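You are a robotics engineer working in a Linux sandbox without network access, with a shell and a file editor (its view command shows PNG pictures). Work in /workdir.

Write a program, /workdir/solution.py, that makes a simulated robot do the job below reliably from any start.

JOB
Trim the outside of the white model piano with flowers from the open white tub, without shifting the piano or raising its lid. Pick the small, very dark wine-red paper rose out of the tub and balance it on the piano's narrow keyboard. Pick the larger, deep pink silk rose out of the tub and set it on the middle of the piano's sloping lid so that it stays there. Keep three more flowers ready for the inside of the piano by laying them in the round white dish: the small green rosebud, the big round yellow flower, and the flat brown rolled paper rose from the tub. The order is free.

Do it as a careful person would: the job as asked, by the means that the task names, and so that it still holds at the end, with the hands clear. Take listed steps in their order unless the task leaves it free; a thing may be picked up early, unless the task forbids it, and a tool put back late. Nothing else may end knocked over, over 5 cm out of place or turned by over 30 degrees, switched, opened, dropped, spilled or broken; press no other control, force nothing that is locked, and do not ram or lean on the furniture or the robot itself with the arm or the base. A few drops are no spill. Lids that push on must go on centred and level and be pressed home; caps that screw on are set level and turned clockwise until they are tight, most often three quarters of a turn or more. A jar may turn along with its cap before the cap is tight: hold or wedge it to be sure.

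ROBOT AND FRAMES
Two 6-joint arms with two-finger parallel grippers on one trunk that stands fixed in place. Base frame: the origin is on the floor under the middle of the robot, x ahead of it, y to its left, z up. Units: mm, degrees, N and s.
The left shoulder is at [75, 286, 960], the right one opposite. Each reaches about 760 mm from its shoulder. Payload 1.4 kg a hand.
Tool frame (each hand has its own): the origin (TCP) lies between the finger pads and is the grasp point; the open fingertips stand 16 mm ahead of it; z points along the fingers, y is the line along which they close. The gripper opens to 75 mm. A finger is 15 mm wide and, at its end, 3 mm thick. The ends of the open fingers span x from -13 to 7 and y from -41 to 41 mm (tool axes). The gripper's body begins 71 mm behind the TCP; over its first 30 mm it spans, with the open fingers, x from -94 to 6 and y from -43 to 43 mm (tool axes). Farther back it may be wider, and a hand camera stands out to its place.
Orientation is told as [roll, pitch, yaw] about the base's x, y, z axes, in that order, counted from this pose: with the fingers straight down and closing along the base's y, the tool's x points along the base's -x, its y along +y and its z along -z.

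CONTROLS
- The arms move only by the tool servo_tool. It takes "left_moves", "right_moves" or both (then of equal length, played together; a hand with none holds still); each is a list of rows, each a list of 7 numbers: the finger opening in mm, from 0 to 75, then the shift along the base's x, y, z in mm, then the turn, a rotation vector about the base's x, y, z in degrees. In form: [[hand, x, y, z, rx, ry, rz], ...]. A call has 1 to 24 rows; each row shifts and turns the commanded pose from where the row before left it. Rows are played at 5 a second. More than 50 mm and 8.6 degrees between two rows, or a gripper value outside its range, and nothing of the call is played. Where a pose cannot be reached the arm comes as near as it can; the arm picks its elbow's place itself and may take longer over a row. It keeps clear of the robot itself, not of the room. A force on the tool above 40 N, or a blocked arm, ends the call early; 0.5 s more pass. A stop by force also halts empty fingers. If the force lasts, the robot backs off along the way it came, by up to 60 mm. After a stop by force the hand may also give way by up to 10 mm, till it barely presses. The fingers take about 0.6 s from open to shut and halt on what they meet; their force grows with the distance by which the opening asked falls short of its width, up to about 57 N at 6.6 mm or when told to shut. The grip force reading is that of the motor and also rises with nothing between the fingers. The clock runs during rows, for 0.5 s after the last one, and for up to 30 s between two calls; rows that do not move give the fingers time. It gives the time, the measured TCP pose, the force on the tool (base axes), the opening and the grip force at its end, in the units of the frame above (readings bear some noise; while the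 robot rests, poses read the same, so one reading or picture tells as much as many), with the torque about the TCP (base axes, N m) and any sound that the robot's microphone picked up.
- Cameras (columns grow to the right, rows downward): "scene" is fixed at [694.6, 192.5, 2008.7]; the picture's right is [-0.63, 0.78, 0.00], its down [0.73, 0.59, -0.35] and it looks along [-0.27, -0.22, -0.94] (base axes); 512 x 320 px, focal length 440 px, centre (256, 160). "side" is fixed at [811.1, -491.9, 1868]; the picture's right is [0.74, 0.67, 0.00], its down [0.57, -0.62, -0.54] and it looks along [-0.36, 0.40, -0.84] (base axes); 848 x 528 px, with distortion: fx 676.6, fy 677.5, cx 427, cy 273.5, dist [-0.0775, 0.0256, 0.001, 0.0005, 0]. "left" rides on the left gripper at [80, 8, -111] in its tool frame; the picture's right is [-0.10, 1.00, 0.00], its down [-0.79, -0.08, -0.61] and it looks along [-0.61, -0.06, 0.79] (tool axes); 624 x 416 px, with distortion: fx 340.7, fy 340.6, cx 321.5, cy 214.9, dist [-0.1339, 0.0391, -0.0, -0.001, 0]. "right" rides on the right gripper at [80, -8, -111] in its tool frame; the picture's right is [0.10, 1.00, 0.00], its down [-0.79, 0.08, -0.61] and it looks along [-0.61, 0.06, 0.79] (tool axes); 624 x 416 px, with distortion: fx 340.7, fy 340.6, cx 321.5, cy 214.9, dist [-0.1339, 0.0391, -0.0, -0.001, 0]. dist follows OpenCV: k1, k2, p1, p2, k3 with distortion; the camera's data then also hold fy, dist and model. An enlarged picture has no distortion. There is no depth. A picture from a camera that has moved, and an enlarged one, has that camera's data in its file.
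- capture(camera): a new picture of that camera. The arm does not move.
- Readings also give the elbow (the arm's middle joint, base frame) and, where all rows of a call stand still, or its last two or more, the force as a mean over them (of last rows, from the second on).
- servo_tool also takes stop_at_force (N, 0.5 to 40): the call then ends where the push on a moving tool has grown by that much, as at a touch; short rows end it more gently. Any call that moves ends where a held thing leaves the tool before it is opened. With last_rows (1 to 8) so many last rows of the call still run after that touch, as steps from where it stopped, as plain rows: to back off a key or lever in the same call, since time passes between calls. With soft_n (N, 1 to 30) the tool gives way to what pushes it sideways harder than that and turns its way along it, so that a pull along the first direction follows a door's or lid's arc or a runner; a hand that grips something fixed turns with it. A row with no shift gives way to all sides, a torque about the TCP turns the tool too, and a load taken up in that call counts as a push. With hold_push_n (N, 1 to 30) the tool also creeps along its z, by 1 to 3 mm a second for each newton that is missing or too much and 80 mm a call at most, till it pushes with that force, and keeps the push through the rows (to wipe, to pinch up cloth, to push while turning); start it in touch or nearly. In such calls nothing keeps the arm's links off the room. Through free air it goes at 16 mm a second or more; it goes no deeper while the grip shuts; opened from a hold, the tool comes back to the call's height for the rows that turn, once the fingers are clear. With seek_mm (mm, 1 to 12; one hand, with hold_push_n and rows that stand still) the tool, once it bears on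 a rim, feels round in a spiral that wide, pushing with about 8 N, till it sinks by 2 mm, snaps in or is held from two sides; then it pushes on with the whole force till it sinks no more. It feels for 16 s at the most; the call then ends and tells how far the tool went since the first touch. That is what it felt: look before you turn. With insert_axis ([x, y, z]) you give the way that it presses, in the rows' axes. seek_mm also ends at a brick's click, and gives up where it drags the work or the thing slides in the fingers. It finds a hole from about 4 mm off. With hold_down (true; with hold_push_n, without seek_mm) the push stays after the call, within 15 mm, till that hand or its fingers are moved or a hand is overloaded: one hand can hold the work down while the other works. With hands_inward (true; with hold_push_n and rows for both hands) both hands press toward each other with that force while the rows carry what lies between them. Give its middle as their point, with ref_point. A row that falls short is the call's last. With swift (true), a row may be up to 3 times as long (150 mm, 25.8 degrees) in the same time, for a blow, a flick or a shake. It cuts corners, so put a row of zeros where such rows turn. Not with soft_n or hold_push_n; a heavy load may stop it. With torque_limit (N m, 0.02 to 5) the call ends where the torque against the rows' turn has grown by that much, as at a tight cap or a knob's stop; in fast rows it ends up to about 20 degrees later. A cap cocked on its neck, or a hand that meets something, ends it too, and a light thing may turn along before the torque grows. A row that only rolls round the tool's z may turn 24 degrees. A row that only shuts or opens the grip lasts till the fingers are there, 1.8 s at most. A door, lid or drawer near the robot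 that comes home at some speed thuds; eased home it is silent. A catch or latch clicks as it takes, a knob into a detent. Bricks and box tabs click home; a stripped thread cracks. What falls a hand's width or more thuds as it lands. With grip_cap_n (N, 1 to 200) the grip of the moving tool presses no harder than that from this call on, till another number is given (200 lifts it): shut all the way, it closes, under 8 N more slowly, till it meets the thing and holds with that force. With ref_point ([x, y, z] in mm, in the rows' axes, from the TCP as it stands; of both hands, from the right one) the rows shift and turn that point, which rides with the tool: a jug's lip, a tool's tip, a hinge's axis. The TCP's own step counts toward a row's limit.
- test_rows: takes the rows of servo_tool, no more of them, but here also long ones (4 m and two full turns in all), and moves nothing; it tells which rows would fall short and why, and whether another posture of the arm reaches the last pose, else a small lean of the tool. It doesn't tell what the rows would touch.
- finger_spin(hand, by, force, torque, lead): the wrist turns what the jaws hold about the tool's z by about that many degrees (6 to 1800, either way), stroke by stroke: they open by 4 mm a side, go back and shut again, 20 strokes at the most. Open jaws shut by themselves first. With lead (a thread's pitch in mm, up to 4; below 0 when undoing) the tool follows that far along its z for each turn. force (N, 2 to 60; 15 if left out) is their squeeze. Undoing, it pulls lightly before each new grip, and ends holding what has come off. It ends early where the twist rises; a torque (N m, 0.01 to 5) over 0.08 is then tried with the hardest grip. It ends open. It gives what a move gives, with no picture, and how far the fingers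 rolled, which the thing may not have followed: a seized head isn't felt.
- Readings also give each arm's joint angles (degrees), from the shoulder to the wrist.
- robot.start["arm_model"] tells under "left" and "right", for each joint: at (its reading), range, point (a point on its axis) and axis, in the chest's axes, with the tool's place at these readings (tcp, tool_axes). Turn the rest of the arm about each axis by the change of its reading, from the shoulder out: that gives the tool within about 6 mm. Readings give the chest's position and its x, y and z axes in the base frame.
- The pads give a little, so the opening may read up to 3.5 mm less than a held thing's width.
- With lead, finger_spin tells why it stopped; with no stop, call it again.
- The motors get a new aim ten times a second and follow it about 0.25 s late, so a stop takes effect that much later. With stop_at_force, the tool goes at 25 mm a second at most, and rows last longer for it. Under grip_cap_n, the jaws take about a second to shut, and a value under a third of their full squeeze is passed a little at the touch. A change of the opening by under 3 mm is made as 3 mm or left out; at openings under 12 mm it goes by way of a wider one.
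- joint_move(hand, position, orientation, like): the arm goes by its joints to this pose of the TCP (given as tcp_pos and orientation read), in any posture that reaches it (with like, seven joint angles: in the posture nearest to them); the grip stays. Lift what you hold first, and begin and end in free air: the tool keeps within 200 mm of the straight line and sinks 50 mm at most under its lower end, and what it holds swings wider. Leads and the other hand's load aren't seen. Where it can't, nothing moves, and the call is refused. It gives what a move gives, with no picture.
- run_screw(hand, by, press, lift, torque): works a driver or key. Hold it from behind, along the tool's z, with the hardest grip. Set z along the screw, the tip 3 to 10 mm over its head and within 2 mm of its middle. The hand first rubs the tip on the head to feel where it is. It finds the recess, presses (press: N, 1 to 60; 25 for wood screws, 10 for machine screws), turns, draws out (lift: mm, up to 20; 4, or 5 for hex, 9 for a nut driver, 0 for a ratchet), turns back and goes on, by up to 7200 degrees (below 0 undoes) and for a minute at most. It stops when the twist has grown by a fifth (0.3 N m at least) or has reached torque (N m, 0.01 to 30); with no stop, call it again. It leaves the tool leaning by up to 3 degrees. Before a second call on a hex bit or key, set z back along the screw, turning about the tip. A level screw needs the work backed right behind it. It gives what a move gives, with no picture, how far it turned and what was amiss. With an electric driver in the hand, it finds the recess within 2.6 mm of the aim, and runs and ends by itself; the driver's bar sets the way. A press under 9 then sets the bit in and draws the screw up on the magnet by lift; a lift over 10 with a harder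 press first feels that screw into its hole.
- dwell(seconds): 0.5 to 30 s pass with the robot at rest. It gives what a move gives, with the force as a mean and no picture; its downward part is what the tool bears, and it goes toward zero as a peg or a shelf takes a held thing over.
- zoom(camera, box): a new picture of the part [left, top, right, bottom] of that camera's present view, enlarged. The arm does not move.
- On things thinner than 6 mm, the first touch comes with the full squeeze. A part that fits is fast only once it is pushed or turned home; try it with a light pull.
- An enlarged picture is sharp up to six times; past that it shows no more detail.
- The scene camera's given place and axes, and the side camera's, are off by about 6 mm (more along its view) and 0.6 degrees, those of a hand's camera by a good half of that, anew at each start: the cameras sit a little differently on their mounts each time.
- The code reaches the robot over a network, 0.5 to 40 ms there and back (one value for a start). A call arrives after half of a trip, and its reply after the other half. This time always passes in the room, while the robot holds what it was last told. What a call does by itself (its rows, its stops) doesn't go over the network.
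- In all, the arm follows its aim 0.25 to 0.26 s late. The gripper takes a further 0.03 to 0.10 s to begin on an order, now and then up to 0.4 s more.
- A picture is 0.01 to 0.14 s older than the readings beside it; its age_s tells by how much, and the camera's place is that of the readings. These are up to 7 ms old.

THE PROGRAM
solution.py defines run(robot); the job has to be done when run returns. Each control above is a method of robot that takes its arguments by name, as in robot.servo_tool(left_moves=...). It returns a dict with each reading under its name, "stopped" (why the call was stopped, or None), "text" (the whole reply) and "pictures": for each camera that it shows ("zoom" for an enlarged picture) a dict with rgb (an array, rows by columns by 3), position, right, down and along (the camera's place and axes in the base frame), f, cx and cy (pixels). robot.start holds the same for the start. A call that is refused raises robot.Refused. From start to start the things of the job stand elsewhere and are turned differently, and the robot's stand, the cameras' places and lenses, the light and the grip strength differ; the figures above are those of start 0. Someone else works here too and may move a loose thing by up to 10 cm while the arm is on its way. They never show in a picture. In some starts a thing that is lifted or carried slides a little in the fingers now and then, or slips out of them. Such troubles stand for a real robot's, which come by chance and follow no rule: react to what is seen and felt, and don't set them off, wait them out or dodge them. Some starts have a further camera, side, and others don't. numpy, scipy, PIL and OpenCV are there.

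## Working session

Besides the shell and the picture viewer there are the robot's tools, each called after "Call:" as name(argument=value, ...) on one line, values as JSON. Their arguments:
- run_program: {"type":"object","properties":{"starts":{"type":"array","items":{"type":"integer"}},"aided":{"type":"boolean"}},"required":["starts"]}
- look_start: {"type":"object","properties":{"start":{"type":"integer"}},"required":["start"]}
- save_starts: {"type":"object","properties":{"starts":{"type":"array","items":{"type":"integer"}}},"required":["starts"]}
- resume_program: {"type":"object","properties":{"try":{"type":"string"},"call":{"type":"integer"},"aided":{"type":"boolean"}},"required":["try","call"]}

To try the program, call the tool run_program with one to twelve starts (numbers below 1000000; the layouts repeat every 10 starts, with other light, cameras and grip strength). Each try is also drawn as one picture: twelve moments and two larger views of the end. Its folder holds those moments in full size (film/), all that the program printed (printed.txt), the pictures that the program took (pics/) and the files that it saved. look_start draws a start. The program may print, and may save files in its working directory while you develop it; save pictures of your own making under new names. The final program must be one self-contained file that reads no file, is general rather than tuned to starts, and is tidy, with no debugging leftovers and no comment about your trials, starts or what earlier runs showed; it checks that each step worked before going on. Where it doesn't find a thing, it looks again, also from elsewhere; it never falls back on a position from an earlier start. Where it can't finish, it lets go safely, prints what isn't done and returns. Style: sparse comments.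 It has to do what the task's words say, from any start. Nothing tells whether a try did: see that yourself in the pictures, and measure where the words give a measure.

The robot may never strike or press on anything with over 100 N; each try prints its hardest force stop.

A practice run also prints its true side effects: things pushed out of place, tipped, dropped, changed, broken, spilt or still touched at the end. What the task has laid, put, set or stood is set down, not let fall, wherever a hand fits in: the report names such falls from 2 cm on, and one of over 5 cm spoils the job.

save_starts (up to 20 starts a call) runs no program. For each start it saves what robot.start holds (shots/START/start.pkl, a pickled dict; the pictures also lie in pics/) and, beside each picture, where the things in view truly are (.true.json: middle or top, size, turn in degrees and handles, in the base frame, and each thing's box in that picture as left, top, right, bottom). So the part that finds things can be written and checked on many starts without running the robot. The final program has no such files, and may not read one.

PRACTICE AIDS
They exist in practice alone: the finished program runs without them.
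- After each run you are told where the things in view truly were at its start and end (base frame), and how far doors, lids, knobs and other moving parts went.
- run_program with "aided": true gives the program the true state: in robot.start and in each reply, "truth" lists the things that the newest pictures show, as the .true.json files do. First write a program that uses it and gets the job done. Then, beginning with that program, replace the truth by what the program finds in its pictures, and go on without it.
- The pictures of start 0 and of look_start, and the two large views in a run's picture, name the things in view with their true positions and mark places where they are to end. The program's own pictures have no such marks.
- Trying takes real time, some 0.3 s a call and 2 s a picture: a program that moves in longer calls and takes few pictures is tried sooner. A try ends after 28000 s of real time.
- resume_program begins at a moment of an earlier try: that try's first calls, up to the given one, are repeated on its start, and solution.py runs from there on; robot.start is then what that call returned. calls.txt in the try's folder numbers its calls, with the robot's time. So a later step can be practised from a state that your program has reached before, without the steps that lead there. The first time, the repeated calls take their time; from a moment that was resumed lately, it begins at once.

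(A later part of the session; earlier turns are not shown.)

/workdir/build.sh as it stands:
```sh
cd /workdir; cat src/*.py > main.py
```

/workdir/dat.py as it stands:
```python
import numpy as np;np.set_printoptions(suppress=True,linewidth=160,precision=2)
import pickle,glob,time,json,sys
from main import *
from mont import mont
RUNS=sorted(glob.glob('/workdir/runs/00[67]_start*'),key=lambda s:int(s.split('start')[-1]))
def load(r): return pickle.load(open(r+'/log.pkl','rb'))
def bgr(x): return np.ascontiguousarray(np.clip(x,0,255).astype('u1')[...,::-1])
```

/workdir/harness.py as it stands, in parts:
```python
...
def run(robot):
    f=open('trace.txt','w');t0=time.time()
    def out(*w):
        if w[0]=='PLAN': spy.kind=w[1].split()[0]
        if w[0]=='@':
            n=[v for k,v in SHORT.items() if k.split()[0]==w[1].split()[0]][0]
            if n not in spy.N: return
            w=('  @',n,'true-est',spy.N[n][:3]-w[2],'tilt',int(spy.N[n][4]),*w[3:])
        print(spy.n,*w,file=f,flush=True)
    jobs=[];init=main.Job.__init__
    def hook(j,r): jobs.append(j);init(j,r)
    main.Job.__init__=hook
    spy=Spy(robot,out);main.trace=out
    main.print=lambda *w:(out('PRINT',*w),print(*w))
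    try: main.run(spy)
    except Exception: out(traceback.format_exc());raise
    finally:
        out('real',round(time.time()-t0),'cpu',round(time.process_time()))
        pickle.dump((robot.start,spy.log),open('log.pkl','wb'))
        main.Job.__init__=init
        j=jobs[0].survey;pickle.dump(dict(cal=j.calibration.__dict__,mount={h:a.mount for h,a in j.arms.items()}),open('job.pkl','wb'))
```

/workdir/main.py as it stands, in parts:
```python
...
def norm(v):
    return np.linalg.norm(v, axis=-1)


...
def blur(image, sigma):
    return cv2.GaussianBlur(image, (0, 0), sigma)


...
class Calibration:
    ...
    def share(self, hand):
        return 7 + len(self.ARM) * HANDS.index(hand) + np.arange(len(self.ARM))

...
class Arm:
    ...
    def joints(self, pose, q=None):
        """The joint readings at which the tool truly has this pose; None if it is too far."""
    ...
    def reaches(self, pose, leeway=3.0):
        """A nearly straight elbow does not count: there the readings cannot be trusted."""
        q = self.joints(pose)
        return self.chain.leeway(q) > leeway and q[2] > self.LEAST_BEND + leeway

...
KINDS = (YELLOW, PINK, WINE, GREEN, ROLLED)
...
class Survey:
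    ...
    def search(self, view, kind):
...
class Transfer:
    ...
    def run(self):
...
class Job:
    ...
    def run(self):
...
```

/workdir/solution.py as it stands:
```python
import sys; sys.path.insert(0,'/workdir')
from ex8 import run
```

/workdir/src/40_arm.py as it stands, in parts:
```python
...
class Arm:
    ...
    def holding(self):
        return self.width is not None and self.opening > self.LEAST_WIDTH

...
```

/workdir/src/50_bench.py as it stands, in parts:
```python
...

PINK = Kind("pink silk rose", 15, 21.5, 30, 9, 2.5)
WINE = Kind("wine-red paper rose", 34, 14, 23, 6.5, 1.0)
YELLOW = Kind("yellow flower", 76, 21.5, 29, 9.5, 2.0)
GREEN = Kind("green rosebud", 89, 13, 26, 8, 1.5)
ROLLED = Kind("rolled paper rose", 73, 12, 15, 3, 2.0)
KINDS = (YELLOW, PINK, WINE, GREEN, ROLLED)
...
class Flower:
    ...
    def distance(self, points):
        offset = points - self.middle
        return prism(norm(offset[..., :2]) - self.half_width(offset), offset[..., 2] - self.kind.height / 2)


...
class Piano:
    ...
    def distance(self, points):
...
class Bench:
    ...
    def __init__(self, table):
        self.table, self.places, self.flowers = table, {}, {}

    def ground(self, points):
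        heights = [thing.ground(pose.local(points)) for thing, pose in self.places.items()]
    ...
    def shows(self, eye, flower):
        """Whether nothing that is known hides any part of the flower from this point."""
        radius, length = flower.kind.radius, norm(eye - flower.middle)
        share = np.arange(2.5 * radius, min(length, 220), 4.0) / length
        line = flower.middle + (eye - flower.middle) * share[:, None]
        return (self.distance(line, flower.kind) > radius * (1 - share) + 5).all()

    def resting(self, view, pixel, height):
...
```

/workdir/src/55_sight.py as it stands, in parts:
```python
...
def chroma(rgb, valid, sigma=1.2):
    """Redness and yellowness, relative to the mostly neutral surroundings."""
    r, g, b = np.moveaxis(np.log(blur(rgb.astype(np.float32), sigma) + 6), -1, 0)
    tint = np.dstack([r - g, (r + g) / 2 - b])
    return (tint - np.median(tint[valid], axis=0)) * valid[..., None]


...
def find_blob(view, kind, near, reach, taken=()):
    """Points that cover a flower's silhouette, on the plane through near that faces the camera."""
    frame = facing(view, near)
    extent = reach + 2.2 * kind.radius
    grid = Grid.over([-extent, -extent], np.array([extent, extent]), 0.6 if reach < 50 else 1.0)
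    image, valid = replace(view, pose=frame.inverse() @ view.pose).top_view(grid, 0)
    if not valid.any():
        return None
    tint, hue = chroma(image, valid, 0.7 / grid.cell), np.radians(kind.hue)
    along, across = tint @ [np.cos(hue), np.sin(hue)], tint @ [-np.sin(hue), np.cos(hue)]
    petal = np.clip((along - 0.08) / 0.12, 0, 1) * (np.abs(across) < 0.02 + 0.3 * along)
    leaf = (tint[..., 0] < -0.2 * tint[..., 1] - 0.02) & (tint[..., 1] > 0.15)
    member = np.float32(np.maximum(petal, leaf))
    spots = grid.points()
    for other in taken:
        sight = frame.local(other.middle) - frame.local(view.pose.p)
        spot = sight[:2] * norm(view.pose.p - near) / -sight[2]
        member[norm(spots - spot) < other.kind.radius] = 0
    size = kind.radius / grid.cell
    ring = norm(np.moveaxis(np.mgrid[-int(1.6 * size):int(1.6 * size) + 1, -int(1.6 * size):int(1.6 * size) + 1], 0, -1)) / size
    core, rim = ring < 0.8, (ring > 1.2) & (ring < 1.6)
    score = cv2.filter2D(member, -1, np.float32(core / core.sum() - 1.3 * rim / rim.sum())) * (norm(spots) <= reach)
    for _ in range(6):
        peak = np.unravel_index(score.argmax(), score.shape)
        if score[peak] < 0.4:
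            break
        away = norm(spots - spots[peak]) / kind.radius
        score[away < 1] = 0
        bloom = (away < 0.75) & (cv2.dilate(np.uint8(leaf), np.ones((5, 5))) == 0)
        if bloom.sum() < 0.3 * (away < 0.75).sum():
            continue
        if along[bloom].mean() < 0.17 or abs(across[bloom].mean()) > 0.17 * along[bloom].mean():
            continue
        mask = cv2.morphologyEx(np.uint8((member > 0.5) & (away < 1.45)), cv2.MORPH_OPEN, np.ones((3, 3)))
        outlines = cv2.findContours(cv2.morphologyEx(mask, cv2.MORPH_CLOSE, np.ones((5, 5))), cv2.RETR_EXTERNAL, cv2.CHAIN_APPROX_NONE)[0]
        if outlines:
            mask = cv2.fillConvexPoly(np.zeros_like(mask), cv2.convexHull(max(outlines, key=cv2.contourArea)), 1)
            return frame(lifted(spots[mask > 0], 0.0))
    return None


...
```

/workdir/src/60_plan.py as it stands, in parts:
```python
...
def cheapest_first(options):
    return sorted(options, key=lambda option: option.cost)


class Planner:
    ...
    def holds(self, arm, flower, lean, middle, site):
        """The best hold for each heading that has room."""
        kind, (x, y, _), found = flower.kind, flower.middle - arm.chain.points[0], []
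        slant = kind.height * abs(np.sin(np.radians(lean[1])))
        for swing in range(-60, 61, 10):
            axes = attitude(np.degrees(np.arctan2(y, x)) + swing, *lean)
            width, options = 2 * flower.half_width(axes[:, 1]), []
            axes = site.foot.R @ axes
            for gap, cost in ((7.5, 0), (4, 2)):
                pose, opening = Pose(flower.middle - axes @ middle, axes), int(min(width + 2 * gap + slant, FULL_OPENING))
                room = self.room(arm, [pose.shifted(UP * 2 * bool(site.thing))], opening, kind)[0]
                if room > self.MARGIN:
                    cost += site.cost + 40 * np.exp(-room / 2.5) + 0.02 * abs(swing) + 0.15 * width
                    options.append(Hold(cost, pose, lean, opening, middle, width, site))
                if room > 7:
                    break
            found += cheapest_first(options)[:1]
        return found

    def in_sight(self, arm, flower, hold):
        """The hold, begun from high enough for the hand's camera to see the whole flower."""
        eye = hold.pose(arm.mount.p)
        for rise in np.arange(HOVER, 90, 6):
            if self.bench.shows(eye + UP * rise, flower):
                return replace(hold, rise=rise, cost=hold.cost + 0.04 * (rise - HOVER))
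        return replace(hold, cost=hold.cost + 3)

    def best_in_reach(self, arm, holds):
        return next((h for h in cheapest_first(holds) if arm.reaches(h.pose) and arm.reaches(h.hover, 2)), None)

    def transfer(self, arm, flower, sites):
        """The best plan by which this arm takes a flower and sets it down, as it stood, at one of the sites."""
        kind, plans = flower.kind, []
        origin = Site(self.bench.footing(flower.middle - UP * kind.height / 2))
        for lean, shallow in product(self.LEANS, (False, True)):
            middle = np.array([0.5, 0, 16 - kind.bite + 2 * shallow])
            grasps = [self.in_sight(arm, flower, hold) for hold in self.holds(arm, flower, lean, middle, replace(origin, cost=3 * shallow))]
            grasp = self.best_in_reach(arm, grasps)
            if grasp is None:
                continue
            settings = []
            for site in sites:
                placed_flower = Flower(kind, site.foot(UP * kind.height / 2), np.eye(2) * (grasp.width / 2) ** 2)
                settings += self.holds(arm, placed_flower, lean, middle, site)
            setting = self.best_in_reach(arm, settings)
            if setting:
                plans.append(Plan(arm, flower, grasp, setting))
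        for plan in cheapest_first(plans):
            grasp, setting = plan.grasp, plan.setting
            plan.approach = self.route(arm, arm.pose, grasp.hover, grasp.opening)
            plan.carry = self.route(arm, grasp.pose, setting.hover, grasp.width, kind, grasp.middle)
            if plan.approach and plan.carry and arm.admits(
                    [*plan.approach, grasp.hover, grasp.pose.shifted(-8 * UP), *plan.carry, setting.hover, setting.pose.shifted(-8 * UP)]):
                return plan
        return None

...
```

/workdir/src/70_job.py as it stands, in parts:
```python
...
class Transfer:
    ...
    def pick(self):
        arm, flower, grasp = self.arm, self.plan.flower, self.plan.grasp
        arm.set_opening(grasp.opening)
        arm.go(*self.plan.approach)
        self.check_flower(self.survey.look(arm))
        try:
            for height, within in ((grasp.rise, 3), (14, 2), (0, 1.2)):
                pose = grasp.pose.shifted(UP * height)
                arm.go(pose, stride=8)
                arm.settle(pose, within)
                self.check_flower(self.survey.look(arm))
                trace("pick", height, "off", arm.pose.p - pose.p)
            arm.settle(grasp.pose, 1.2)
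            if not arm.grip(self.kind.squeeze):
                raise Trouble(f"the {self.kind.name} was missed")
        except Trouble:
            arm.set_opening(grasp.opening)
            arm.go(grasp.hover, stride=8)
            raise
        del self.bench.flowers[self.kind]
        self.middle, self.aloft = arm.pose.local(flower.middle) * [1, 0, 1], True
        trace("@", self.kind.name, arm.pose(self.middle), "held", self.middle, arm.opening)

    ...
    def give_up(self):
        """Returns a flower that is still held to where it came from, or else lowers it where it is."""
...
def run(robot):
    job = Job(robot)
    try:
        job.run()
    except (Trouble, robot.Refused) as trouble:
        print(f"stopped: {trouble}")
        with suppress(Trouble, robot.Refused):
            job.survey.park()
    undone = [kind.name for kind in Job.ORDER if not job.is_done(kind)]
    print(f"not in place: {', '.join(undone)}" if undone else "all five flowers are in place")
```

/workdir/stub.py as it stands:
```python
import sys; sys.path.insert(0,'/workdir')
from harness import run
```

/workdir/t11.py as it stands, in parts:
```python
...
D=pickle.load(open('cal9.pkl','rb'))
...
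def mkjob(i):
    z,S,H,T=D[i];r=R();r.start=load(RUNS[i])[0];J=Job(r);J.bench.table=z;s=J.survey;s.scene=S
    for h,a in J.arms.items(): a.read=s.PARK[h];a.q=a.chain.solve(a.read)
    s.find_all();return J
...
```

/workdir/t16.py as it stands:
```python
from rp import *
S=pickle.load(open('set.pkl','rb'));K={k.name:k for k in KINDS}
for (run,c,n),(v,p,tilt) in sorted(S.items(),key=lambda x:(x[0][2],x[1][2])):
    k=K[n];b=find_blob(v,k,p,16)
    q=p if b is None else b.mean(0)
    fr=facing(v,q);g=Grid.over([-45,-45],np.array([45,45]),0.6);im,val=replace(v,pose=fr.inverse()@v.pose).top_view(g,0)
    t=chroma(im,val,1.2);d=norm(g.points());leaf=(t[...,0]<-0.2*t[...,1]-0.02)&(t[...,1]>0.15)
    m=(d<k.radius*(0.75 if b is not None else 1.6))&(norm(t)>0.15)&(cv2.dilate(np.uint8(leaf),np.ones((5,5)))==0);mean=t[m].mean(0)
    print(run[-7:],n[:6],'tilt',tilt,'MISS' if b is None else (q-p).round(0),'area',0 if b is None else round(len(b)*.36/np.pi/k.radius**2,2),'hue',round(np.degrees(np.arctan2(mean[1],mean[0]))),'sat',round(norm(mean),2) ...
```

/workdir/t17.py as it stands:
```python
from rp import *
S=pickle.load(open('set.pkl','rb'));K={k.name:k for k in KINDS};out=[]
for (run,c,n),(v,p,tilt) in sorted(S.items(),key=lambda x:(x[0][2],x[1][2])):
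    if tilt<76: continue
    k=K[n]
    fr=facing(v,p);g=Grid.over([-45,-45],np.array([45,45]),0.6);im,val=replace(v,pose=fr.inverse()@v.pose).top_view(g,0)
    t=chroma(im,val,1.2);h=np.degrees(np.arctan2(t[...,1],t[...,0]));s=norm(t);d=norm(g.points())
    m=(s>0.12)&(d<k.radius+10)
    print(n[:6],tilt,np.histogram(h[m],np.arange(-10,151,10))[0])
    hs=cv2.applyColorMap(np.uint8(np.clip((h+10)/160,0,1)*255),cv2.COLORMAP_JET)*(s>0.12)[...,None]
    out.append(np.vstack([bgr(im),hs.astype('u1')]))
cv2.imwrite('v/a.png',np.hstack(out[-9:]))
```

```bash
cd /workdir && cp stub.py solution.py && cp -r src src_bak2 && sh build.sh && python t16.py && python t17.py; cat rp.py
```

```text
start16 green  tilt 0 [-8.  3.  2.] area 1.25 hue 89 sat 0.32 leaf 0
start17 green  tilt 0 [ 5.  1. -1.] area 1.2 hue 89 sat 0.32 leaf 0
start18 green  tilt 0 [-10.  -1.   1.] area 1.18 hue 89 sat 0.31 leaf 0
_start1 green  tilt 0 [-3. -5.  1.] area 1.17 hue 90 sat 0.32 leaf 0
start12 green  tilt 0 [-7. -1.  1.] area 1.21 hue 90 sat 0.3 leaf 0
start12 green  tilt 0 [-7. -1.  1.] area 1.22 hue 90 sat 0.3 leaf 0
start12 green  tilt 99 [-9. -4.  2.] area 1.15 hue 93 sat 0.47 leaf 0
start17 green  tilt 112 [ 5. -4. -1.] area 1.23 hue 94 sat 0.54 leaf 0
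start17 green  tilt 115 [ 4. -2. -1.] area 1.12 hue 94 sat 0.56 leaf 0
start16 pink s tilt 0 [-5.  3.  0.] area 0.91 hue 16 sat 0.43 leaf 0
start17 pink s tilt 0 [ 7.  1. -0.] area 0.93 hue 16 sat 0.43 leaf 0
start18 pink s tilt 0 [-8. -0.  0.] area 0.96 hue 16 sat 0.42 leaf 0
_start1 pink s tilt 0 [-3. -6.  1.] area 0.89 hue 16 sat 0.42 leaf 0
start12 pink s tilt 0 [-6. -2.  0.] area 0.93 hue 16 sat 0.43 leaf 0
start12 pink s tilt 0 [-6. -2.  0.] area 0.93 hue 15 sat 0.43 leaf 0
start18 pink s tilt 56 [-8.  0. -0.] area 0.66 hue 21 sat 0.32 leaf 0
start18 pink s tilt 78 [-8. -0. -0.] area 0.52 hue 22 sat 0.3 leaf 0
start18 pink s tilt 80 [-8.  0. -0.] area 0.53 hue 22 sat 0.31 leaf 0
start16 pink s tilt 150 MISS area 0 hue 37 sat 0.34 leaf 0
start16 pink s tilt 156 MISS area 0 hue 34 sat 0.34 leaf 4
_start1 pink s tilt 158 MISS area 0 hue 34 sat 0.35 leaf 4
start16 rolled tilt 0 [-6.  1. -0.] area 1.02 hue 74 sat 0.39 leaf 0
start17 rolled tilt 0 [ 6. -0.  0.] area 1.02 hue 76 sat 0.38 leaf 0
start18 rolled tilt 0 [-9. -1. -0.] area 1.02 hue 76 sat 0.4 leaf 0
_start1 rolled tilt 0 [-4. -8.  2.] area 1.0 hue 75 sat 0.38 leaf 0
start12 rolled tilt 0 [-7. -4.  0.] area 1.01 hue 76 sat 0.4 leaf 0
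start12 rolled tilt 0 [-7. -4.  0.] area 1.02 hue 76 sat 0.4 leaf 0
start16 wine-r tilt 0 [-6.  4. -0.] area 0.92 hue 35 sat 0.38 leaf 0
start17 wine-r tilt 0 [6. 2. 0.] area 0.92 hue 35 sat 0.37 leaf 0
start18 wine-r tilt 0 [-9.  1. -0.] area 0.99 hue 35 sat 0.38 leaf 0
_start1 wine-r tilt 0 [-4. -5.  1.] area 0.9 hue 34 sat 0.37 leaf 0
start12 wine-r tilt 0 [-7. -1. -0.] area 0.89 hue 35 sat 0.36 leaf 0
start12 wine-r tilt 0 [-7. -1. -0.] area 0.89 hue 35 sat 0.36 leaf 0
_start1 wine-r tilt 32 [-6. -5.  1.] area 0.77 hue 35 sat 0.41 leaf 0
start17 wine-r tilt 60 [ 6.  1. -0.] area 0.95 hue 37 sat 0.4 leaf 0
start16 wine-r tilt 67 [-10.   3.   1.] area 0.85 hue 37 sat 0.4 leaf 0
start16 wine-r tilt 74 [-7.  3.  0.] area 0.92 hue 36 sat 0.38 leaf 0
start17 wine-r tilt 155 MISS area 0 hue 44 sat 0.47 leaf 42
start17 wine-r tilt 155 MISS area 0 hue 43 sat 0.46 leaf 24
start18 wine-r tilt 155 MISS area 0 hue 45 sat 0.47 leaf 44
start16 yellow tilt 0 [-10.   1.   3.] area 0.94 hue 78 sat 0.43 leaf 0
start17 yellow tilt 0 [ 3.  1. -1.] area 1.01 hue 78 sat 0.4 leaf 0
start18 yellow tilt 0 [-10.   1.   2.] area 1.07 hue 76 sat 0.42 leaf 0
_start1 yellow tilt 0 [-1. -4.  0.] area 1.04 hue 76 sat 0.45 leaf 0
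start12 yellow tilt 0 [-7.  1.  1.] area 1.07 hue 76 sat 0.41 leaf 0
start12 yellow tilt 0 [-7.  1.  1.] area 1.07 hue 76 sat 0.41 leaf 0
start17 yellow tilt 43 [ 2. -2. -0.] area 1.07 hue 79 sat 0.37 leaf 0
start18 yellow tilt 49 [-17.  -5.   2.] area 1.33 hue 80 sat 0.28 leaf 0
start18 yellow tilt 73 [-9. -3.  1.] area 0.79 hue 80 sat 0.34 leaf 0
start12 yellow tilt 159 MISS area 0 hue 87 sat 0.45 leaf 124
green  99 [   0    0    0    0    0    0    0    2  411  227 1275    6    0    0    0    0]
green  112 [   0    0    0    0    0    0    0    7  203   87 1461   10    0    0    0    0]
green  115 [   0    0    0    0    0    0    0    0  541  101 1461   35    0    0    0    0]
pink s 78 [   0    0  879 1124   30   13   13   15   13   10   13   10    0    0    0    0]
pink s 80 [   0    0  658 1357   47   14   12    9    8   10    8    7    0    0    0    0]
pink s 150 [   0    0 1318 1412  133   69   60   70   71   97  219  167    0    0    0    0]
pink s 156 [   0    0 1306 1346  119   66   66   54   71   93  207  170    0    0    0    0]
pink s 158 [   0    0 1324 1310  110   76   63   68   70  100  207  137    0    0    0    0]
wine-r 155 [  0   0   0  42 894 400  82  70  64  77 116 209   0   0   0   0]
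wine-r 155 [  0   0   0   2 505 190  53  43  36  40  58 122   5   0   0   0]
wine-r 155 [  0   0   0  30 793 354  85  64  62  72 115 219   0   0   0   0]
yellow 159 [   0    0    0    0    0    0    3   11  113 2959  550  556    0    0    0    0]
import pickle,glob,cv2,numpy as np
import main
from main import *
from sv import files
from mont import mont
np.set_printoptions(suppress=True,precision=1,linewidth=200)
def bgr(x): return np.ascontiguousarray(np.clip(x,0,255).astype('u1')[...,::-1])
class Replay:
    class Refused(Exception): pass
    def __init__(s,run,at=0):
        s.dir=sorted(glob.glob(f'/workdir/runs/{run}*'),key=len)[0];s.start,s.log=pickle.load(open(s.dir+'/log.pkl','rb'));s.F=files(s.dir);s.n=at
    def reply(s,n):
        r=dict(s.log[n-1][2])
        if n in s.F: r['pictures']={c:{**p,'rgb':cv2.imread(s.F[n])[...,::-1].copy()} for c,p in r['pictures'].items()}
        return r
    def __getattr__(s,name):
        def f(**k):
            s.n+=1;assert s.log[s.n-1][0]==name,(s.n,name,s.log[s.n-1][0]);return s.reply(s.n)
        return f
    def captures(s): return [i+1 for i,x in enumerate(s.log) if x[0]=='capture']
    def job(s):
        J=Job(s);j=J.survey;j.job=J;d=pickle.load(open(s.dir+'/job.pkl','rb'));j.calibration.__dict__.update(d['cal']);j.bench.table=j.calibration.table
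        for h,a in j.arms.items(): a.mount=d['mount'][h]
        return j
    def scene(s,j,call):
        s.n=call-1;j.scene=j.calibration.scene(sharp_scene(s,0.62 if call==s.captures()[0] else 0.9));return j.scene
```

View /workdir/v/a.png

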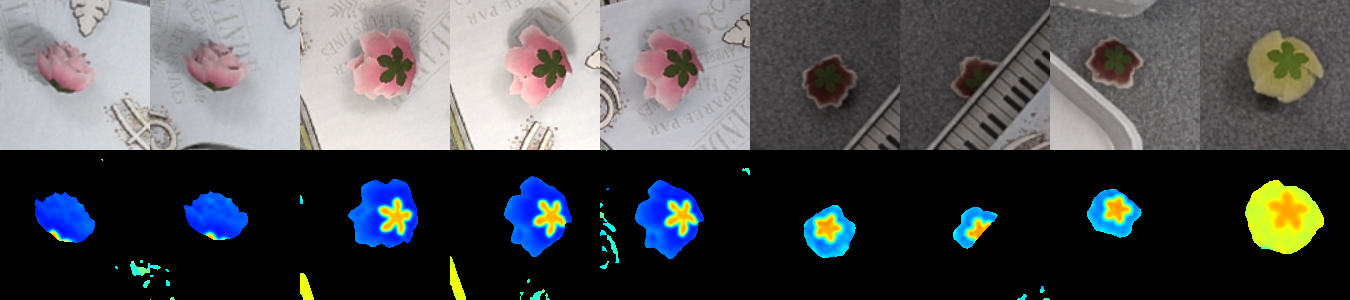

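```bash
cd /workdir && python - <<'E'
import re
def sub(f,a,b,n=1):
    s=open(f).read();assert s.count(a)>=1,(f,a);open(f,'w').write(s.replace(a,b) if n==0 else s.replace(a,b,n))
f='src/55_sight.py'
sub(f,'''    tint, hue = chroma(image, valid, 0.7 / grid.cell), np.radians(kind.hue)
    along, across = tint @ [np.cos(hue), np.sin(hue)], tint @ [-np.sin(hue), np.cos(hue)]
    petal = np.clip((along - 0.08) / 0.12, 0, 1) * (np.abs(across) < 0.02 + 0.3 * along)
    leaf = (tint[..., 0] < -0.2 * tint[..., 1] - 0.02) & (tint[..., 1] > 0.15)
    member = np.float32(np.maximum(petal, leaf))
''','''    tint = chroma(image, valid, 0.7 / grid.cell)
    hue, strength = np.degrees(np.arctan2(tint[..., 1], tint[..., 0])), norm(tint)
    calyx = (hue > 96) & (hue < 120) & (strength > 0.25) & (kind != GREEN)
    calyx = blur(np.float32(calyx), 1.5 / grid.cell) > 0.05
    member = np.float32(np.clip((strength - 0.08) / 0.12, 0, 1) * (calyx | (np.abs(hue - kind.hue) < 20)))
''')
sub(f,'''        bloom = (away < 0.75) & (cv2.dilate(np.uint8(leaf), np.ones((5, 5))) == 0)
        if bloom.sum() < 0.3 * (away < 0.75).sum():
            continue
        if along[bloom].mean() < 0.17 or abs(across[bloom].mean()) > 0.17 * along[bloom].mean():
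            continue
''','''        petals = (away < 0.9) & (strength > 0.15) & ~calyx
        if petals.sum() < 0.25 * (away < 0.9).sum() or abs(np.median(hue[petals]) - kind.hue) > 10:
            continue
''')
f='src/50_bench.py'
sub(f,'"pink silk rose", 15,','"pink silk rose", 17,')
sub(f,'paper rose", 34,','paper rose", 36,')
sub(f,'"yellow flower", 76,','"yellow flower", 78,')
sub(f,'"green rosebud", 89,','"green rosebud", 91,')
sub(f,'paper rose", 73,','paper rose", 74,')
sub(f,'''        share = np.arange(2.5 * radius, min(length, 220), 4.0) / length
        line = flower.middle + (eye - flower.middle) * share[:, None]
        return (self.distance(line, flower.kind) > radius * (1 - share) + 5).all()
''','''        run = np.arange(radius, min(length, 220), 4.0)
        line = flower.middle + (eye - flower.middle) * run[:, None] / length
        needed = np.where(run < 2.5 * radius, 0.4 * flower.kind.height, radius * (1 - run / length) + 5)
        return (self.distance(line, flower.kind) > needed).all()
''')
sub(f,'''        self.table, self.places, self.flowers = table, {}, {}
''','''        self.table, self.places, self.flowers = table, {}, {}
        self.upset = set()
''')
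f='src/40_arm.py'
sub(f,'return self.width is not None and self.opening > self.LEAST_WIDTH','return self.width is not None and self.LEAST_WIDTH < self.opening < self.width + 4')
E
sh build.sh; python t16.py | cut -c1-60; cat t3.py | head -40; ls shots | wc -l
```

```text
start16 green  tilt 0 [-8.  3.  2.] area 1.25 hue 89 sat 0.3
start17 green  tilt 0 [ 5.  1. -1.] area 1.2 hue 89 sat 0.32
start18 green  tilt 0 [-10.  -1.   1.] area 1.18 hue 89 sat 
_start1 green  tilt 0 [-3. -5.  1.] area 1.17 hue 90 sat 0.3
start12 green  tilt 0 [-7. -1.  1.] area 1.21 hue 90 sat 0.3
start12 green  tilt 0 [-7. -1.  1.] area 1.22 hue 90 sat 0.3
start12 green  tilt 99 [-9. -4.  2.] area 1.15 hue 93 sat 0.
start17 green  tilt 112 [ 5. -3. -1.] area 1.21 hue 94 sat 0
start17 green  tilt 115 [ 4. -2. -1.] area 1.12 hue 94 sat 0
start16 pink s tilt 0 [-5.  3.  0.] area 0.92 hue 16 sat 0.4
start17 pink s tilt 0 [ 7.  1. -0.] area 0.93 hue 16 sat 0.4
start18 pink s tilt 0 [-8. -0.  0.] area 0.96 hue 16 sat 0.4
_start1 pink s tilt 0 [-3. -6.  1.] area 0.89 hue 16 sat 0.4
start12 pink s tilt 0 [-6. -2.  0.] area 0.93 hue 15 sat 0.4
start12 pink s tilt 0 [-6. -2.  0.] area 0.93 hue 15 sat 0.4
start18 pink s tilt 56 [-8.  0. -0.] area 0.66 hue 21 sat 0.
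start18 pink s tilt 78 [-8. -1. -0.] area 0.53 hue 22 sat 0.
start18 pink s tilt 80 [-8.  0. -0.] area 0.53 hue 22 sat 0.
start16 pink s tilt 150 [-8.  4.  1.] area 0.94 hue 43 sat 0
start16 pink s tilt 156 [-7.  6.  1.] area 0.91 hue 40 sat 0
_start1 pink s tilt 158 [-3. -5.  0.] area 0.9 hue 39 sat 0.
start16 rolled tilt 0 [-6.  1. -0.] area 1.03 hue 74 sat 0.3
start17 rolled tilt 0 [ 6. -0.  0.] area 1.02 hue 76 sat 0.3
start18 rolled tilt 0 [-9. -1. -0.] area 1.02 hue 76 sat 0.4
_start1 rolled tilt 0 [-4. -8.  2.] area 1.0 hue 75 sat 0.38
start12 rolled tilt 0 [-7. -4.  0.] area 1.01 hue 76 sat 0.4
start12 rolled tilt 0 [-7. -4.  0.] area 1.02 hue 76 sat 0.4
start16 wine-r tilt 0 [-6.  4. -0.] area 0.93 hue 35 sat 0.3
start17 wine-r tilt 0 [6. 2. 0.] area 0.93 hue 35 sat 0.37 l
start18 wine-r tilt 0 [-9.  1. -0.] area 1.01 hue 35 sat 0.3
_start1 wine-r tilt 0 [-4. -5.  1.] area 0.91 hue 34 sat 0.3
start12 wine-r tilt 0 [-7. -1. -0.] area 0.9 hue 35 sat 0.36
start12 wine-r tilt 0 [-7. -1. -0.] area 0.9 hue 35 sat 0.36
_start1 wine-r tilt 32 [-6. -5.  1.] area 0.77 hue 35 sat 0.
start17 wine-r tilt 60 [ 6.  1. -0.] area 0.96 hue 37 sat 0.
start16 wine-r tilt 67 [-10.   3.   1.] area 0.85 hue 37 sat
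start16 wine-r tilt 74 [-7.  3.  0.] area 0.92 hue 36 sat 0.
start17 wine-r tilt 155 [ 5.  1. -1.] area 1.12 hue 50 sat 0
start17 wine-r tilt 155 [-0. -1. -0.] area 0.61 hue 44 sat 0
start18 wine-r tilt 155 [-10.   1.  -0.] area 1.06 hue 49 sa
start16 yellow tilt 0 [-10.   1.   3.] area 0.95 hue 78 sat 
start17 yellow tilt 0 [ 3.  1. -1.] area 1.01 hue 78 sat 0.4
start18 yellow tilt 0 [-10.   1.   2.] area 1.07 hue 76 sat 
_start1 yellow tilt 0 [-1. -4.  0.] area 1.05 hue 76 sat 0.4
start12 yellow tilt 0 [-7.  1.  1.] area 1.07 hue 76 sat 0.4
start12 yellow tilt 0 [-7.  1.  1.] area 1.07 hue 76 sat 0.4
start17 yellow tilt 43 [ 2. -1. -0.] area 1.06 hue 79 sat 0.
start18 yellow tilt 49 [-16.  -6.   2.] area 1.32 hue 80 sat
start18 yellow tilt 73 [-9. -3.  1.] area 0.79 hue 80 sat 0.
start12 yellow tilt 159 [-6. -1.  1.] area 1.05 hue 88 sat 0
from t2 import *
from scipy.optimize import minimize
def mk(p): return np.array([[6.5+p[0],44+p[1],-8],[6.5+p[0],39.5+p[2],16],[6.5+p[0],37.5+p[3],16],[-5.5+p[4],37.5+p[5],15],[-28,37.5+p[6],-10]])
p=np.zeros(7)
B=[blur(im,.8) for h,v,im in cams]
for it in range(3):
    F=mk(p);R=[fit(v,im,F) for h,v,im in cams]
    X=np.array([r[0] for r in R]);S=np.array([r[1] for r in R]);ok=S>.6
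    T=np.array([c[1].pose.R@x for c,x in zip(cams,X)]);lf=np.array([c[0]=='left' for c in cams])
    print(ok.sum(),'cam',X[ok].mean(0),X[ok].std(0),'tool R',T[ok&~lf].mean(0),'L',T[ok&lf].mean(0),S[:18].mean())
    T0=T-T[ok].mean(0)*[1,0,1]
    def cost(p):
        F=mk(p);e=np.concatenate([np.linspace(a,b,n,endpoint=False) for a,b,n in zip(F[:-1],F[1:],(24,2,12,30))])
        return -np.mean([np.tanh(-s*contrast(B[i],cams[i][1].project(e*[1,s,1]-T0[i]),1.)/60).mean() for i in range(18) for s in(-1,1)])
    p=minimize(cost,p,method='Powell',options=dict(xtol=.02,ftol=1e-4)).x;print(p,cost(p))
print(mk(p))
60
```

```bash
cd /workdir && cat > t18.py <<'E'
from t11 import *
for i in range(len(D)):
    J=mkjob(i);s=J.survey;F=dict(J.bench.flowers);T=D[i][3]
    print(i,[(k.name[:4],f.middle.round().astype(int).tolist()) for k,f in F.items()],s.lost)
    # false finds when the true flower is masked as taken
    for k in KINDS:
        J.bench.flowers=dict(F)
        f=s.search(s.scene,k)
        if f: print('   false',k.name,f.middle)
E
python t18.py
```

```text
0 [('yell', [316, 84, 775]), ('pink', [520, -103, 779]), ('wine', [593, -76, 775]), ('gree', [386, 16, 774]), ('roll', [593, -132, 771])] set()
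1 [('yell', [302, 112, 773]), ('pink', [457, -106, 776]), ('wine', [530, -79, 773]), ('gree', [312, -7, 771]), ('roll', [530, -135, 769])] set()
2 [('yell', [351, 131, 776]), ('pink', [509, -101, 780]), ('wine', [581, -75, 776]), ('gree', [380, 12, 775]), ('roll', [581, -131, 772])] set()
3 [('yell', [304, 58, 775]), ('pink', [514, -53, 779]), ('wine', [587, -27, 775]), ('gree', [387, 58, 774]), ('roll', [586, -82, 771])] set()
4 [('yell', [305, 41, 775]), ('pink', [514, -143, 779]), ('wine', [586, -115, 775]), ('gree', [392, -50, 774]), ('roll', [587, -171, 771])] set()
5 [('yell', [383, 124, 775]), ('pink', [508, -101, 778]), ('wine', [581, -74, 775]), ('gree', [380, 1, 773]), ('roll', [581, -129, 771])] set()
6 [('yell', [315, 91, 774]), ('pink', [505, -97, 778]), ('wine', [578, -70, 774]), ('gree', [356, 7, 773]), ('roll', [579, -126, 770])] set()
7 [('yell', [337, 27, 773]), ('pink', [517, -49, 776]), ('wine', [590, -22, 773]), ('gree', [399, 92, 771]), ('roll', [591, -78, 769])] set()
8 [('yell', [325, 128, 775]), ('pink', [500, -101, 779]), ('wine', [573, -74, 775]), ('gree', [363, -31, 774]), ('roll', [574, -129, 771])] set()
```

```bash
cd /workdir && python - <<'E'
def sub(f,a,b,n=1):
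    s=open(f).read();assert s.count(a)>=1,(f,a);open(f,'w').write(s.replace(a,b) if n==0 else s.replace(a,b,n))
f='src/60_plan.py'
sub(f,'''        slant = kind.height * abs(np.sin(np.radians(lean[1])))
''','''        slant = kind.height * abs(np.sin(np.radians(lean[1])))
        # A flower on its side is held across its bloom, which is its long way.
        width_cost = -0.4 if kind in self.bench.upset else 0.15
''')
sub(f,'0.02 * abs(swing) + 0.15 * width','0.02 * abs(swing) + width_cost * (width - 2 * kind.radius)')
sub(f,'''        return next((h for h in cheapest_first(holds) if arm.reaches(h.pose) and arm.reaches(h.hover, 2)), None)
''','''        found = []
        for hold in cheapest_first(holds):
            if all(hold.cost < other.cost for other in found) and arm.reaches(hold.pose) and arm.reaches(hold.hover, 2):
                found.append(replace(hold, cost=hold.cost + 0.12 * max(0, 60 - arm.joints(hold.pose)[2])))
        return cheapest_first(found)[0] if found else None
''')
sub(f,'''        for lean, shallow in product(self.LEANS, (False, True)):
            middle = np.array([0.5, 0, 16 - kind.bite + 2 * shallow])
            grasps = [self.in_sight(arm, flower, hold) for hold in self.holds(arm, flower, lean, middle, replace(origin, cost=3 * shallow))]
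            grasp = self.best_in_reach(arm, grasps)
''','''        deepest = kind.bite + 2 * (kind in self.bench.upset)
        for lean, shortfall in product(self.LEANS, (0, 2, 4) if kind in self.bench.upset else (0, 2)):
            middle = np.array([0.5, 0, 16 - deepest + shortfall])
            grasps = self.holds(arm, flower, lean, middle, replace(origin, cost=1.5 * shortfall))
            grasp = self.best_in_reach(arm, [self.in_sight(arm, flower, hold) for hold in grasps])
''')
f='src/70_job.py'
sub(f,'''        except Trouble:
            self.give_up()
            raise
        finally:
            if self.aloft:
                self.survey.fallen.add(self.kind)
''','''        except Exception:
            self.give_up()
            raise
        finally:
            if self.aloft:
                self.survey.fallen.add(self.kind)
                self.bench.upset.add(self.kind)
''')
sub(f,'''    except (Trouble, robot.Refused) as trouble:
        print(f"stopped: {trouble}")
''','''    except Exception as trouble:
        print(f"stopped: {trouble}")
''')
E
sh build.sh; time python t11.py prgyw 0 1 3 4
```

```text
-- 0 [ 539.23 -101.9   760.59] [[np.True_, np.True_, np.True_], [np.True_, np.True_, np.True_]]
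pink s left (35, 0) yaw -21 -18 open 57 57 bite 9.0 room [7.84] [8.28] rise 41.0 vis 1 [596. 130. 874.] elb 47.0 z 861.0 941.0 6.1
rolled right (35, -6) yaw -16 71 open 40 40 bite 1.0 room [5.27] [5.27] rise 35.0 vis 1 [ 333. -177.  769.] elb 67.0 z 841.0 861.0 3.6
green  right (10, 0) yaw 44 -29 open 41 41 bite 8.0 room [8.08] [5.81] rise 35.0 vis 1 [ 318. -147.  769.] elb 77.0 z 817.0 811.0 6.5
yellow right (5, 0) yaw 56 17 open 56 56 bite 9.5 room [8.51] [5.43] rise 35.0 vis 1 [ 354. -150.  771.] elb 63.0 z 817.0 831.0 6.5
wine-r right (45, 0) yaw 53 29 open 44 44 bite 6.5 room [6.66] [6.66] rise 47.0 vis 1 [489.  45. 822.] elb 79.0 z 829.0 931.0 5.2
-- 1 [ 476.22 -105.61  758.3 ] 
pink s left (30, 0) yaw -46 -20 open 56 56 bite 9.0 room [8.21] [8.3] rise 35.0 vis 1 [534. 127. 871.] elb 65.0 z 878.0 938.0 5.9
rolled right (0, -6) yaw 79 77 open 40 40 bite 3.0 room [6.11] [5.74] rise 71.0 vis 1 [ 274. -137.  766.] elb 55.0 z 853.0 858.0 4.2
green  right (10, 0) yaw 49 -15 open 41 41 bite 8.0 room [8.08] [5.38] rise 35.0 vis 1 [ 253. -110.  766.] elb 101.0 z 814.0 818.0 6.5
yellow right (10, 0) yaw 60 41 open 56 56 bite 9.5 room [8.1] [5.65] rise 35.0 vis 1 [ 289. -104.  769.] elb 66.0 z 814.0 828.0 6.5
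wine-r right (45, 0) yaw 55 33 open 44 44 bite 6.5 room [6.66] [6.66] rise 47.0 vis 1 [427.  41. 819.] elb 100.0 z 827.0 928.0 5.7
-- 3 [532.88 -53.03 760.95] 
pink s left (30, 0) yaw -48 -23 open 57 57 bite 9.0 room [8.21] [8.3] rise 35.0 vis 1 [591. 179. 874.] elb 60.0 z 861.0 941.0 5.9
rolled right (30, -6) yaw -11 71 open 40 40 bite 1.0 room [5.56] [5.52] rise 35.0 vis 1 [ 322. -122.  769.] elb 49.0 z 841.0 861.0 4.0
green  right (10, 0) yaw 48 -20 open 42 42 bite 8.0 room [8.08] [4.68] rise 35.0 vis 1 [304. -95. 769.] elb 62.0 z 817.0 811.0 7.8
yellow right (0, 0) yaw 56 37 open 58 58 bite 9.5 room [9.] [4.67] rise 35.0 vis 1 [337. -92. 769.] elb 67.0 z 817.0 831.0 7.0
wine-r right (45, 0) yaw 57 33 open 44 44 bite 6.5 room [6.66] [6.66] rise 53.0 vis 1 [484.  93. 822.] elb 73.0 z 836.0 931.0 5.2
-- 4 [ 532.42 -142.13  760.7 ] 
pink s left (45, 0) yaw -14 -22 open 51 58 bite 9.0 room [7.87] [8.49] rise 71.0 vis 1 [585.  92. 874.] elb 50.0 z 861.0 941.0 6.4
rolled right (30, -6) yaw -9 63 open 40 40 bite 1.0 room [5.56] [5.25] rise 35.0 vis 1 [ 313. -174.  769.] elb 71.0 z 841.0 861.0 3.8
green  right (15, 0) yaw 37 -27 open 40 40 bite 8.0 room [7.72] [5.54] rise 35.0 vis 1 [ 301. -144.  769.] elb 99.0 z 817.0 821.0 6.9
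yellow right (0, 0) yaw 54 19 open 57 57 bite 9.5 room [9.] [5.2] rise 35.0 vis 1 [ 337. -147.  771.] elb 73.0 z 817.0 831.0 6.2
wine-r right (45, 0) yaw 59 28 open 44 44 bite 6.5 room [6.66] [6.66] rise 53.0 vis 1 [472.  17. 822.] elb 81.0 z 835.0 941.0 5.4
real	2m7.577s
user	2m7.290s
sys	0m0.600s
```

Call:
run_program(starts=[17,18,19], aided=true)

```text
start 17: the program ran to its end; ended at 711 s after 511 calls; force stops 0; side effects: spare flower was dropped, not set down; trim flower was dropped, not set down; spare flower was dropped, not set down; rolled paper rose was let fall 6 cm into its place; picture: runs/076_start17/film.png
truly, at the start (base frame, mm): wine-red paper rose middle [584.0, -24.0, 775.0], turned -90.0 degrees; piano keyboard top [483.0, 97.0, 821.0], turned -60.0 degrees; pink silk rose middle [510.0, -50.0, 778.0], turned -90.0 degrees; piano lid top top [592.0, 185.0, 873.0], turned -60.0 degrees; green rosebud middle [394.0, 92.0, 773.0], turned -12.0 degrees; trinket dish middle [337.0, -88.0, 772.0], turned 72.0 degrees; yellow ranunculus middle [334.0, 27.0, 775.0], turned -157.0 degrees; rolled paper rose middle [584.0, -77.0, 771.0], turned -90.0 degrees; tall support block middle [520.0, 118.0, 853.0], turned -60.0 degrees; piano lid middle [564.0, 163.0, 873.0], turned to 11.9 degrees (shut 12.0, open 96.0); black tub lid middle [380.0, 310.0, 762.0], turned -90.0 degrees; model piano middle [570.0, 150.0, 808.0], turned -60.0 degrees; flower tub middle [530.0, -50.0, 789.0], turned -90.0 degrees; tall support block middle [625.0, 179.0, 853.0], turned -60.0 degrees
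truly, at the end (base frame, mm): wine-red paper rose middle [479.0, 98.0, 831.0], turned -161.0 degrees; piano keyboard top [483.0, 97.0, 821.0], turned -60.0 degrees; pink silk rose middle [586.0, 185.0, 887.0], turned -119.0 degrees; piano lid top top [592.0, 185.0, 873.0], turned -60.0 degrees; green rosebud middle [317.0, -92.0, 781.0], turned -178.0 degrees; trinket dish middle [336.0, -88.0, 772.0], turned 74.0 degrees; yellow ranunculus middle [347.0, -78.0, 783.0], turned 139.0 degrees; rolled paper rose middle [334.0, -109.0, 776.0], turned -98.0 degrees; black tub lid middle [380.0, 310.0, 762.0], turned -90.0 degrees; wooden plaque middle [350.0, 650.0, 766.0], turned -90.0 degrees; wooden craft stick middle [350.0, 750.0, 761.0], turned -90.0 degrees
truly, parts that move: piano lid turns from 12 (shut) to 96 (open) degrees: 11.9 at the start, 11.9 to 11.9 on the way, 11.9 at the end
the left arm was stopped in row 11 (left hand): the held thing left the tool; the commanded pose is now the measured one; looking again
the pink silk rose is no longer where it was; looking again
the pink silk rose slipped out of the fingers; looking again
the rolled paper rose is no longer where it was; looking again
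the rolled paper rose slipped out of the fingers; looking again
the green rosebud slipped out of the fingers; looking again
the yellow flower slipped out of the fingers; looking again
the right arm was stopped in row 6 (right hand): the held thing left the tool; the commanded pose is now the measured one; looking again
the wine-red paper rose slipped out of the fingers; looking again
all five flowers are in place

start 18: the program ran to its end; ended at 860 s after 476 calls; force stops 0; side effects: trim flower was dropped, not set down; spare flower was dropped, not set down; wine-red paper rose was let fall 7 cm into its place; pink silk rose was let fall 10 cm into its place; picture: runs/076_start18/film.png
truly, at the start (base frame, mm): wine-red paper rose middle [584.0, -74.0, 775.0], turned -90.0 degrees; piano keyboard top [483.0, 47.0, 821.0], turned -60.0 degrees; pink silk rose middle [510.0, -100.0, 778.0], turned -90.0 degrees; piano lid top top [592.0, 135.0, 873.0], turned -60.0 degrees; green rosebud middle [375.0, -30.0, 773.0], turned -69.0 degrees; trinket dish middle [354.0, -141.0, 772.0], turned 93.0 degrees; yellow ranunculus middle [336.0, 127.0, 775.0], turned 81.0 degrees; rolled paper rose middle [584.0, -127.0, 771.0], turned -90.0 degrees; tall support block middle [520.0, 68.0, 853.0], turned -60.0 degrees; black tub lid middle [380.0, 260.0, 762.0], turned -90.0 degrees; piano lid middle [564.0, 113.0, 873.0], turned to 11.9 degrees (shut 12.0, open 96.0); model piano middle [570.0, 100.0, 808.0], turned -60.0 degrees; flower tub middle [530.0, -100.0, 789.0], turned -90.0 degrees; tall support block middle [625.0, 129.0, 853.0], turned -60.0 degrees; glass mixing mat middle [613.0, 318.0, 762.0], turned -90.0 degrees
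truly, at the end (base frame, mm): wine-red paper rose middle [481.0, 45.0, 831.0], turned -5.0 degrees; piano keyboard top [483.0, 47.0, 821.0], turned -60.0 degrees; pink silk rose middle [548.0, -21.0, 830.0], turned -74.0 degrees; piano lid top top [592.0, 135.0, 873.0], turned -60.0 degrees; green rosebud middle [335.0, -137.0, 780.0], turned 15.0 degrees; trinket dish middle [354.0, -141.0, 772.0], turned 93.0 degrees; yellow ranunculus middle [367.0, -136.0, 783.0], turned 23.0 degrees; rolled paper rose middle [346.0, -164.0, 776.0], turned -61.0 degrees; wooden plaque middle [350.0, 600.0, 766.0], turned -90.0 degrees; black tub lid middle [380.0, 260.0, 762.0], turned -90.0 degrees; wooden craft stick middle [350.0, 700.0, 761.0], turned -90.0 degrees; sanding block middle [350.0, 800.0, 776.0], turned -90.0 degrees; low spacer block middle [613.0, 451.0, 768.0], turned -97.0 degrees
truly, parts that move: piano lid turns from 12 (shut) to 96 (open) degrees: 11.9 at the start, 11.9 to 11.9 on the way, 11.9 at the end
the pink silk rose slipped out of the fingers; looking again
the pink silk rose cannot be reached; looking again
the pink silk rose cannot be reached; looking again
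the rolled paper rose slipped out of the fingers; looking again
the green rosebud slipped out of the fingers; looking again
the yellow flower is no longer where it was; looking again
the yellow flower slipped out of the fingers; looking again
the wine-red paper rose slipped out of the fingers; looking again
the pink silk rose cannot be reached; looking again
the pink silk rose cannot be reached; looking again
the pink silk rose cannot be reached; looking again
not in place: pink silk rose

start 19: the program ran to its end; ended at 535 s after 408 calls; force stops 0; side effects: spare flower was dropped, not set down; spare flower was dropped, not set down; wine-red paper rose was let fall 15 cm into its place; rolled paper rose was let fall 6 cm into its place; picture: runs/076_start19/film.png
truly, at the start (base frame, mm): wine-red paper rose middle [584.0, -124.0, 775.0], turned -90.0 degrees; piano keyboard top [483.0, -3.0, 821.0], turned -60.0 degrees; pink silk rose middle [510.0, -150.0, 778.0], turned -90.0 degrees; piano lid top top [592.0, 85.0, 873.0], turned -60.0 degrees; green rosebud middle [392.0, -55.0, 773.0], turned -53.0 degrees; trinket dish middle [319.0, -156.0, 772.0], turned -170.0 degrees; yellow ranunculus middle [306.0, 37.0, 775.0], turned 39.0 degrees; rolled paper rose middle [584.0, -177.0, 771.0], turned -90.0 degrees; tall support block middle [520.0, 18.0, 853.0], turned -60.0 degrees; black tub lid middle [380.0, 210.0, 762.0], turned -90.0 degrees; piano lid middle [564.0, 63.0, 873.0], turned to 11.9 degrees (shut 12.0, open 96.0); flower tub middle [530.0, -150.0, 789.0], turned -90.0 degrees; model piano middle [570.0, 50.0, 808.0], turned -60.0 degrees; tall support block middle [625.0, 79.0, 853.0], turned -60.0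 degrees
truly, at the end (base frame, mm): wine-red paper rose middle [556.0, -37.0, 769.0], turned 45.0 degrees; piano keyboard top [483.0, -3.0, 821.0], turned -60.0 degrees; pink silk rose middle [581.0, 85.0, 887.0], turned -102.0 degrees; piano lid top top [592.0, 85.0, 873.0], turned -60.0 degrees; green rosebud middle [299.0, -150.0, 781.0], turned -172.0 degrees; trinket dish middle [319.0, -156.0, 772.0], turned -169.0 degrees; yellow ranunculus middle [335.0, -150.0, 783.0], turned 3.0 degrees; rolled paper rose middle [313.0, -178.0, 779.0], turned 171.0 degrees; wooden plaque middle [350.0, 550.0, 766.0], turned -90.0 degrees; wooden craft stick middle [350.0, 650.0, 761.0], turned -90.0 degrees; black tub lid middle [380.0, 210.0, 762.0], turned -90.0 degrees; sanding block middle [350.0, 750.0, 776.0], turned -90.0 degrees; low spacer block middle [613.0, 401.0, 768.0], turned -97.0 degrees
truly, parts that move: piano lid turns from 12 (shut) to 96 (open) degrees: 11.9 at the start, 11.9 to 11.9 on the way, 11.9 at the end
the pink silk rose slipped out of the fingers; looking again
the rolled paper rose slipped out of the fingers; looking again
the green rosebud slipped out of the fingers; looking again
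the right arm was stopped in row 3 (right hand): the held thing left the tool; the commanded pose is now the measured one; looking again
the yellow flower slipped out of the fingers; looking again
the wine-red paper rose slipped out of the fingers; looking again
not in place: wine-red paper rose
```

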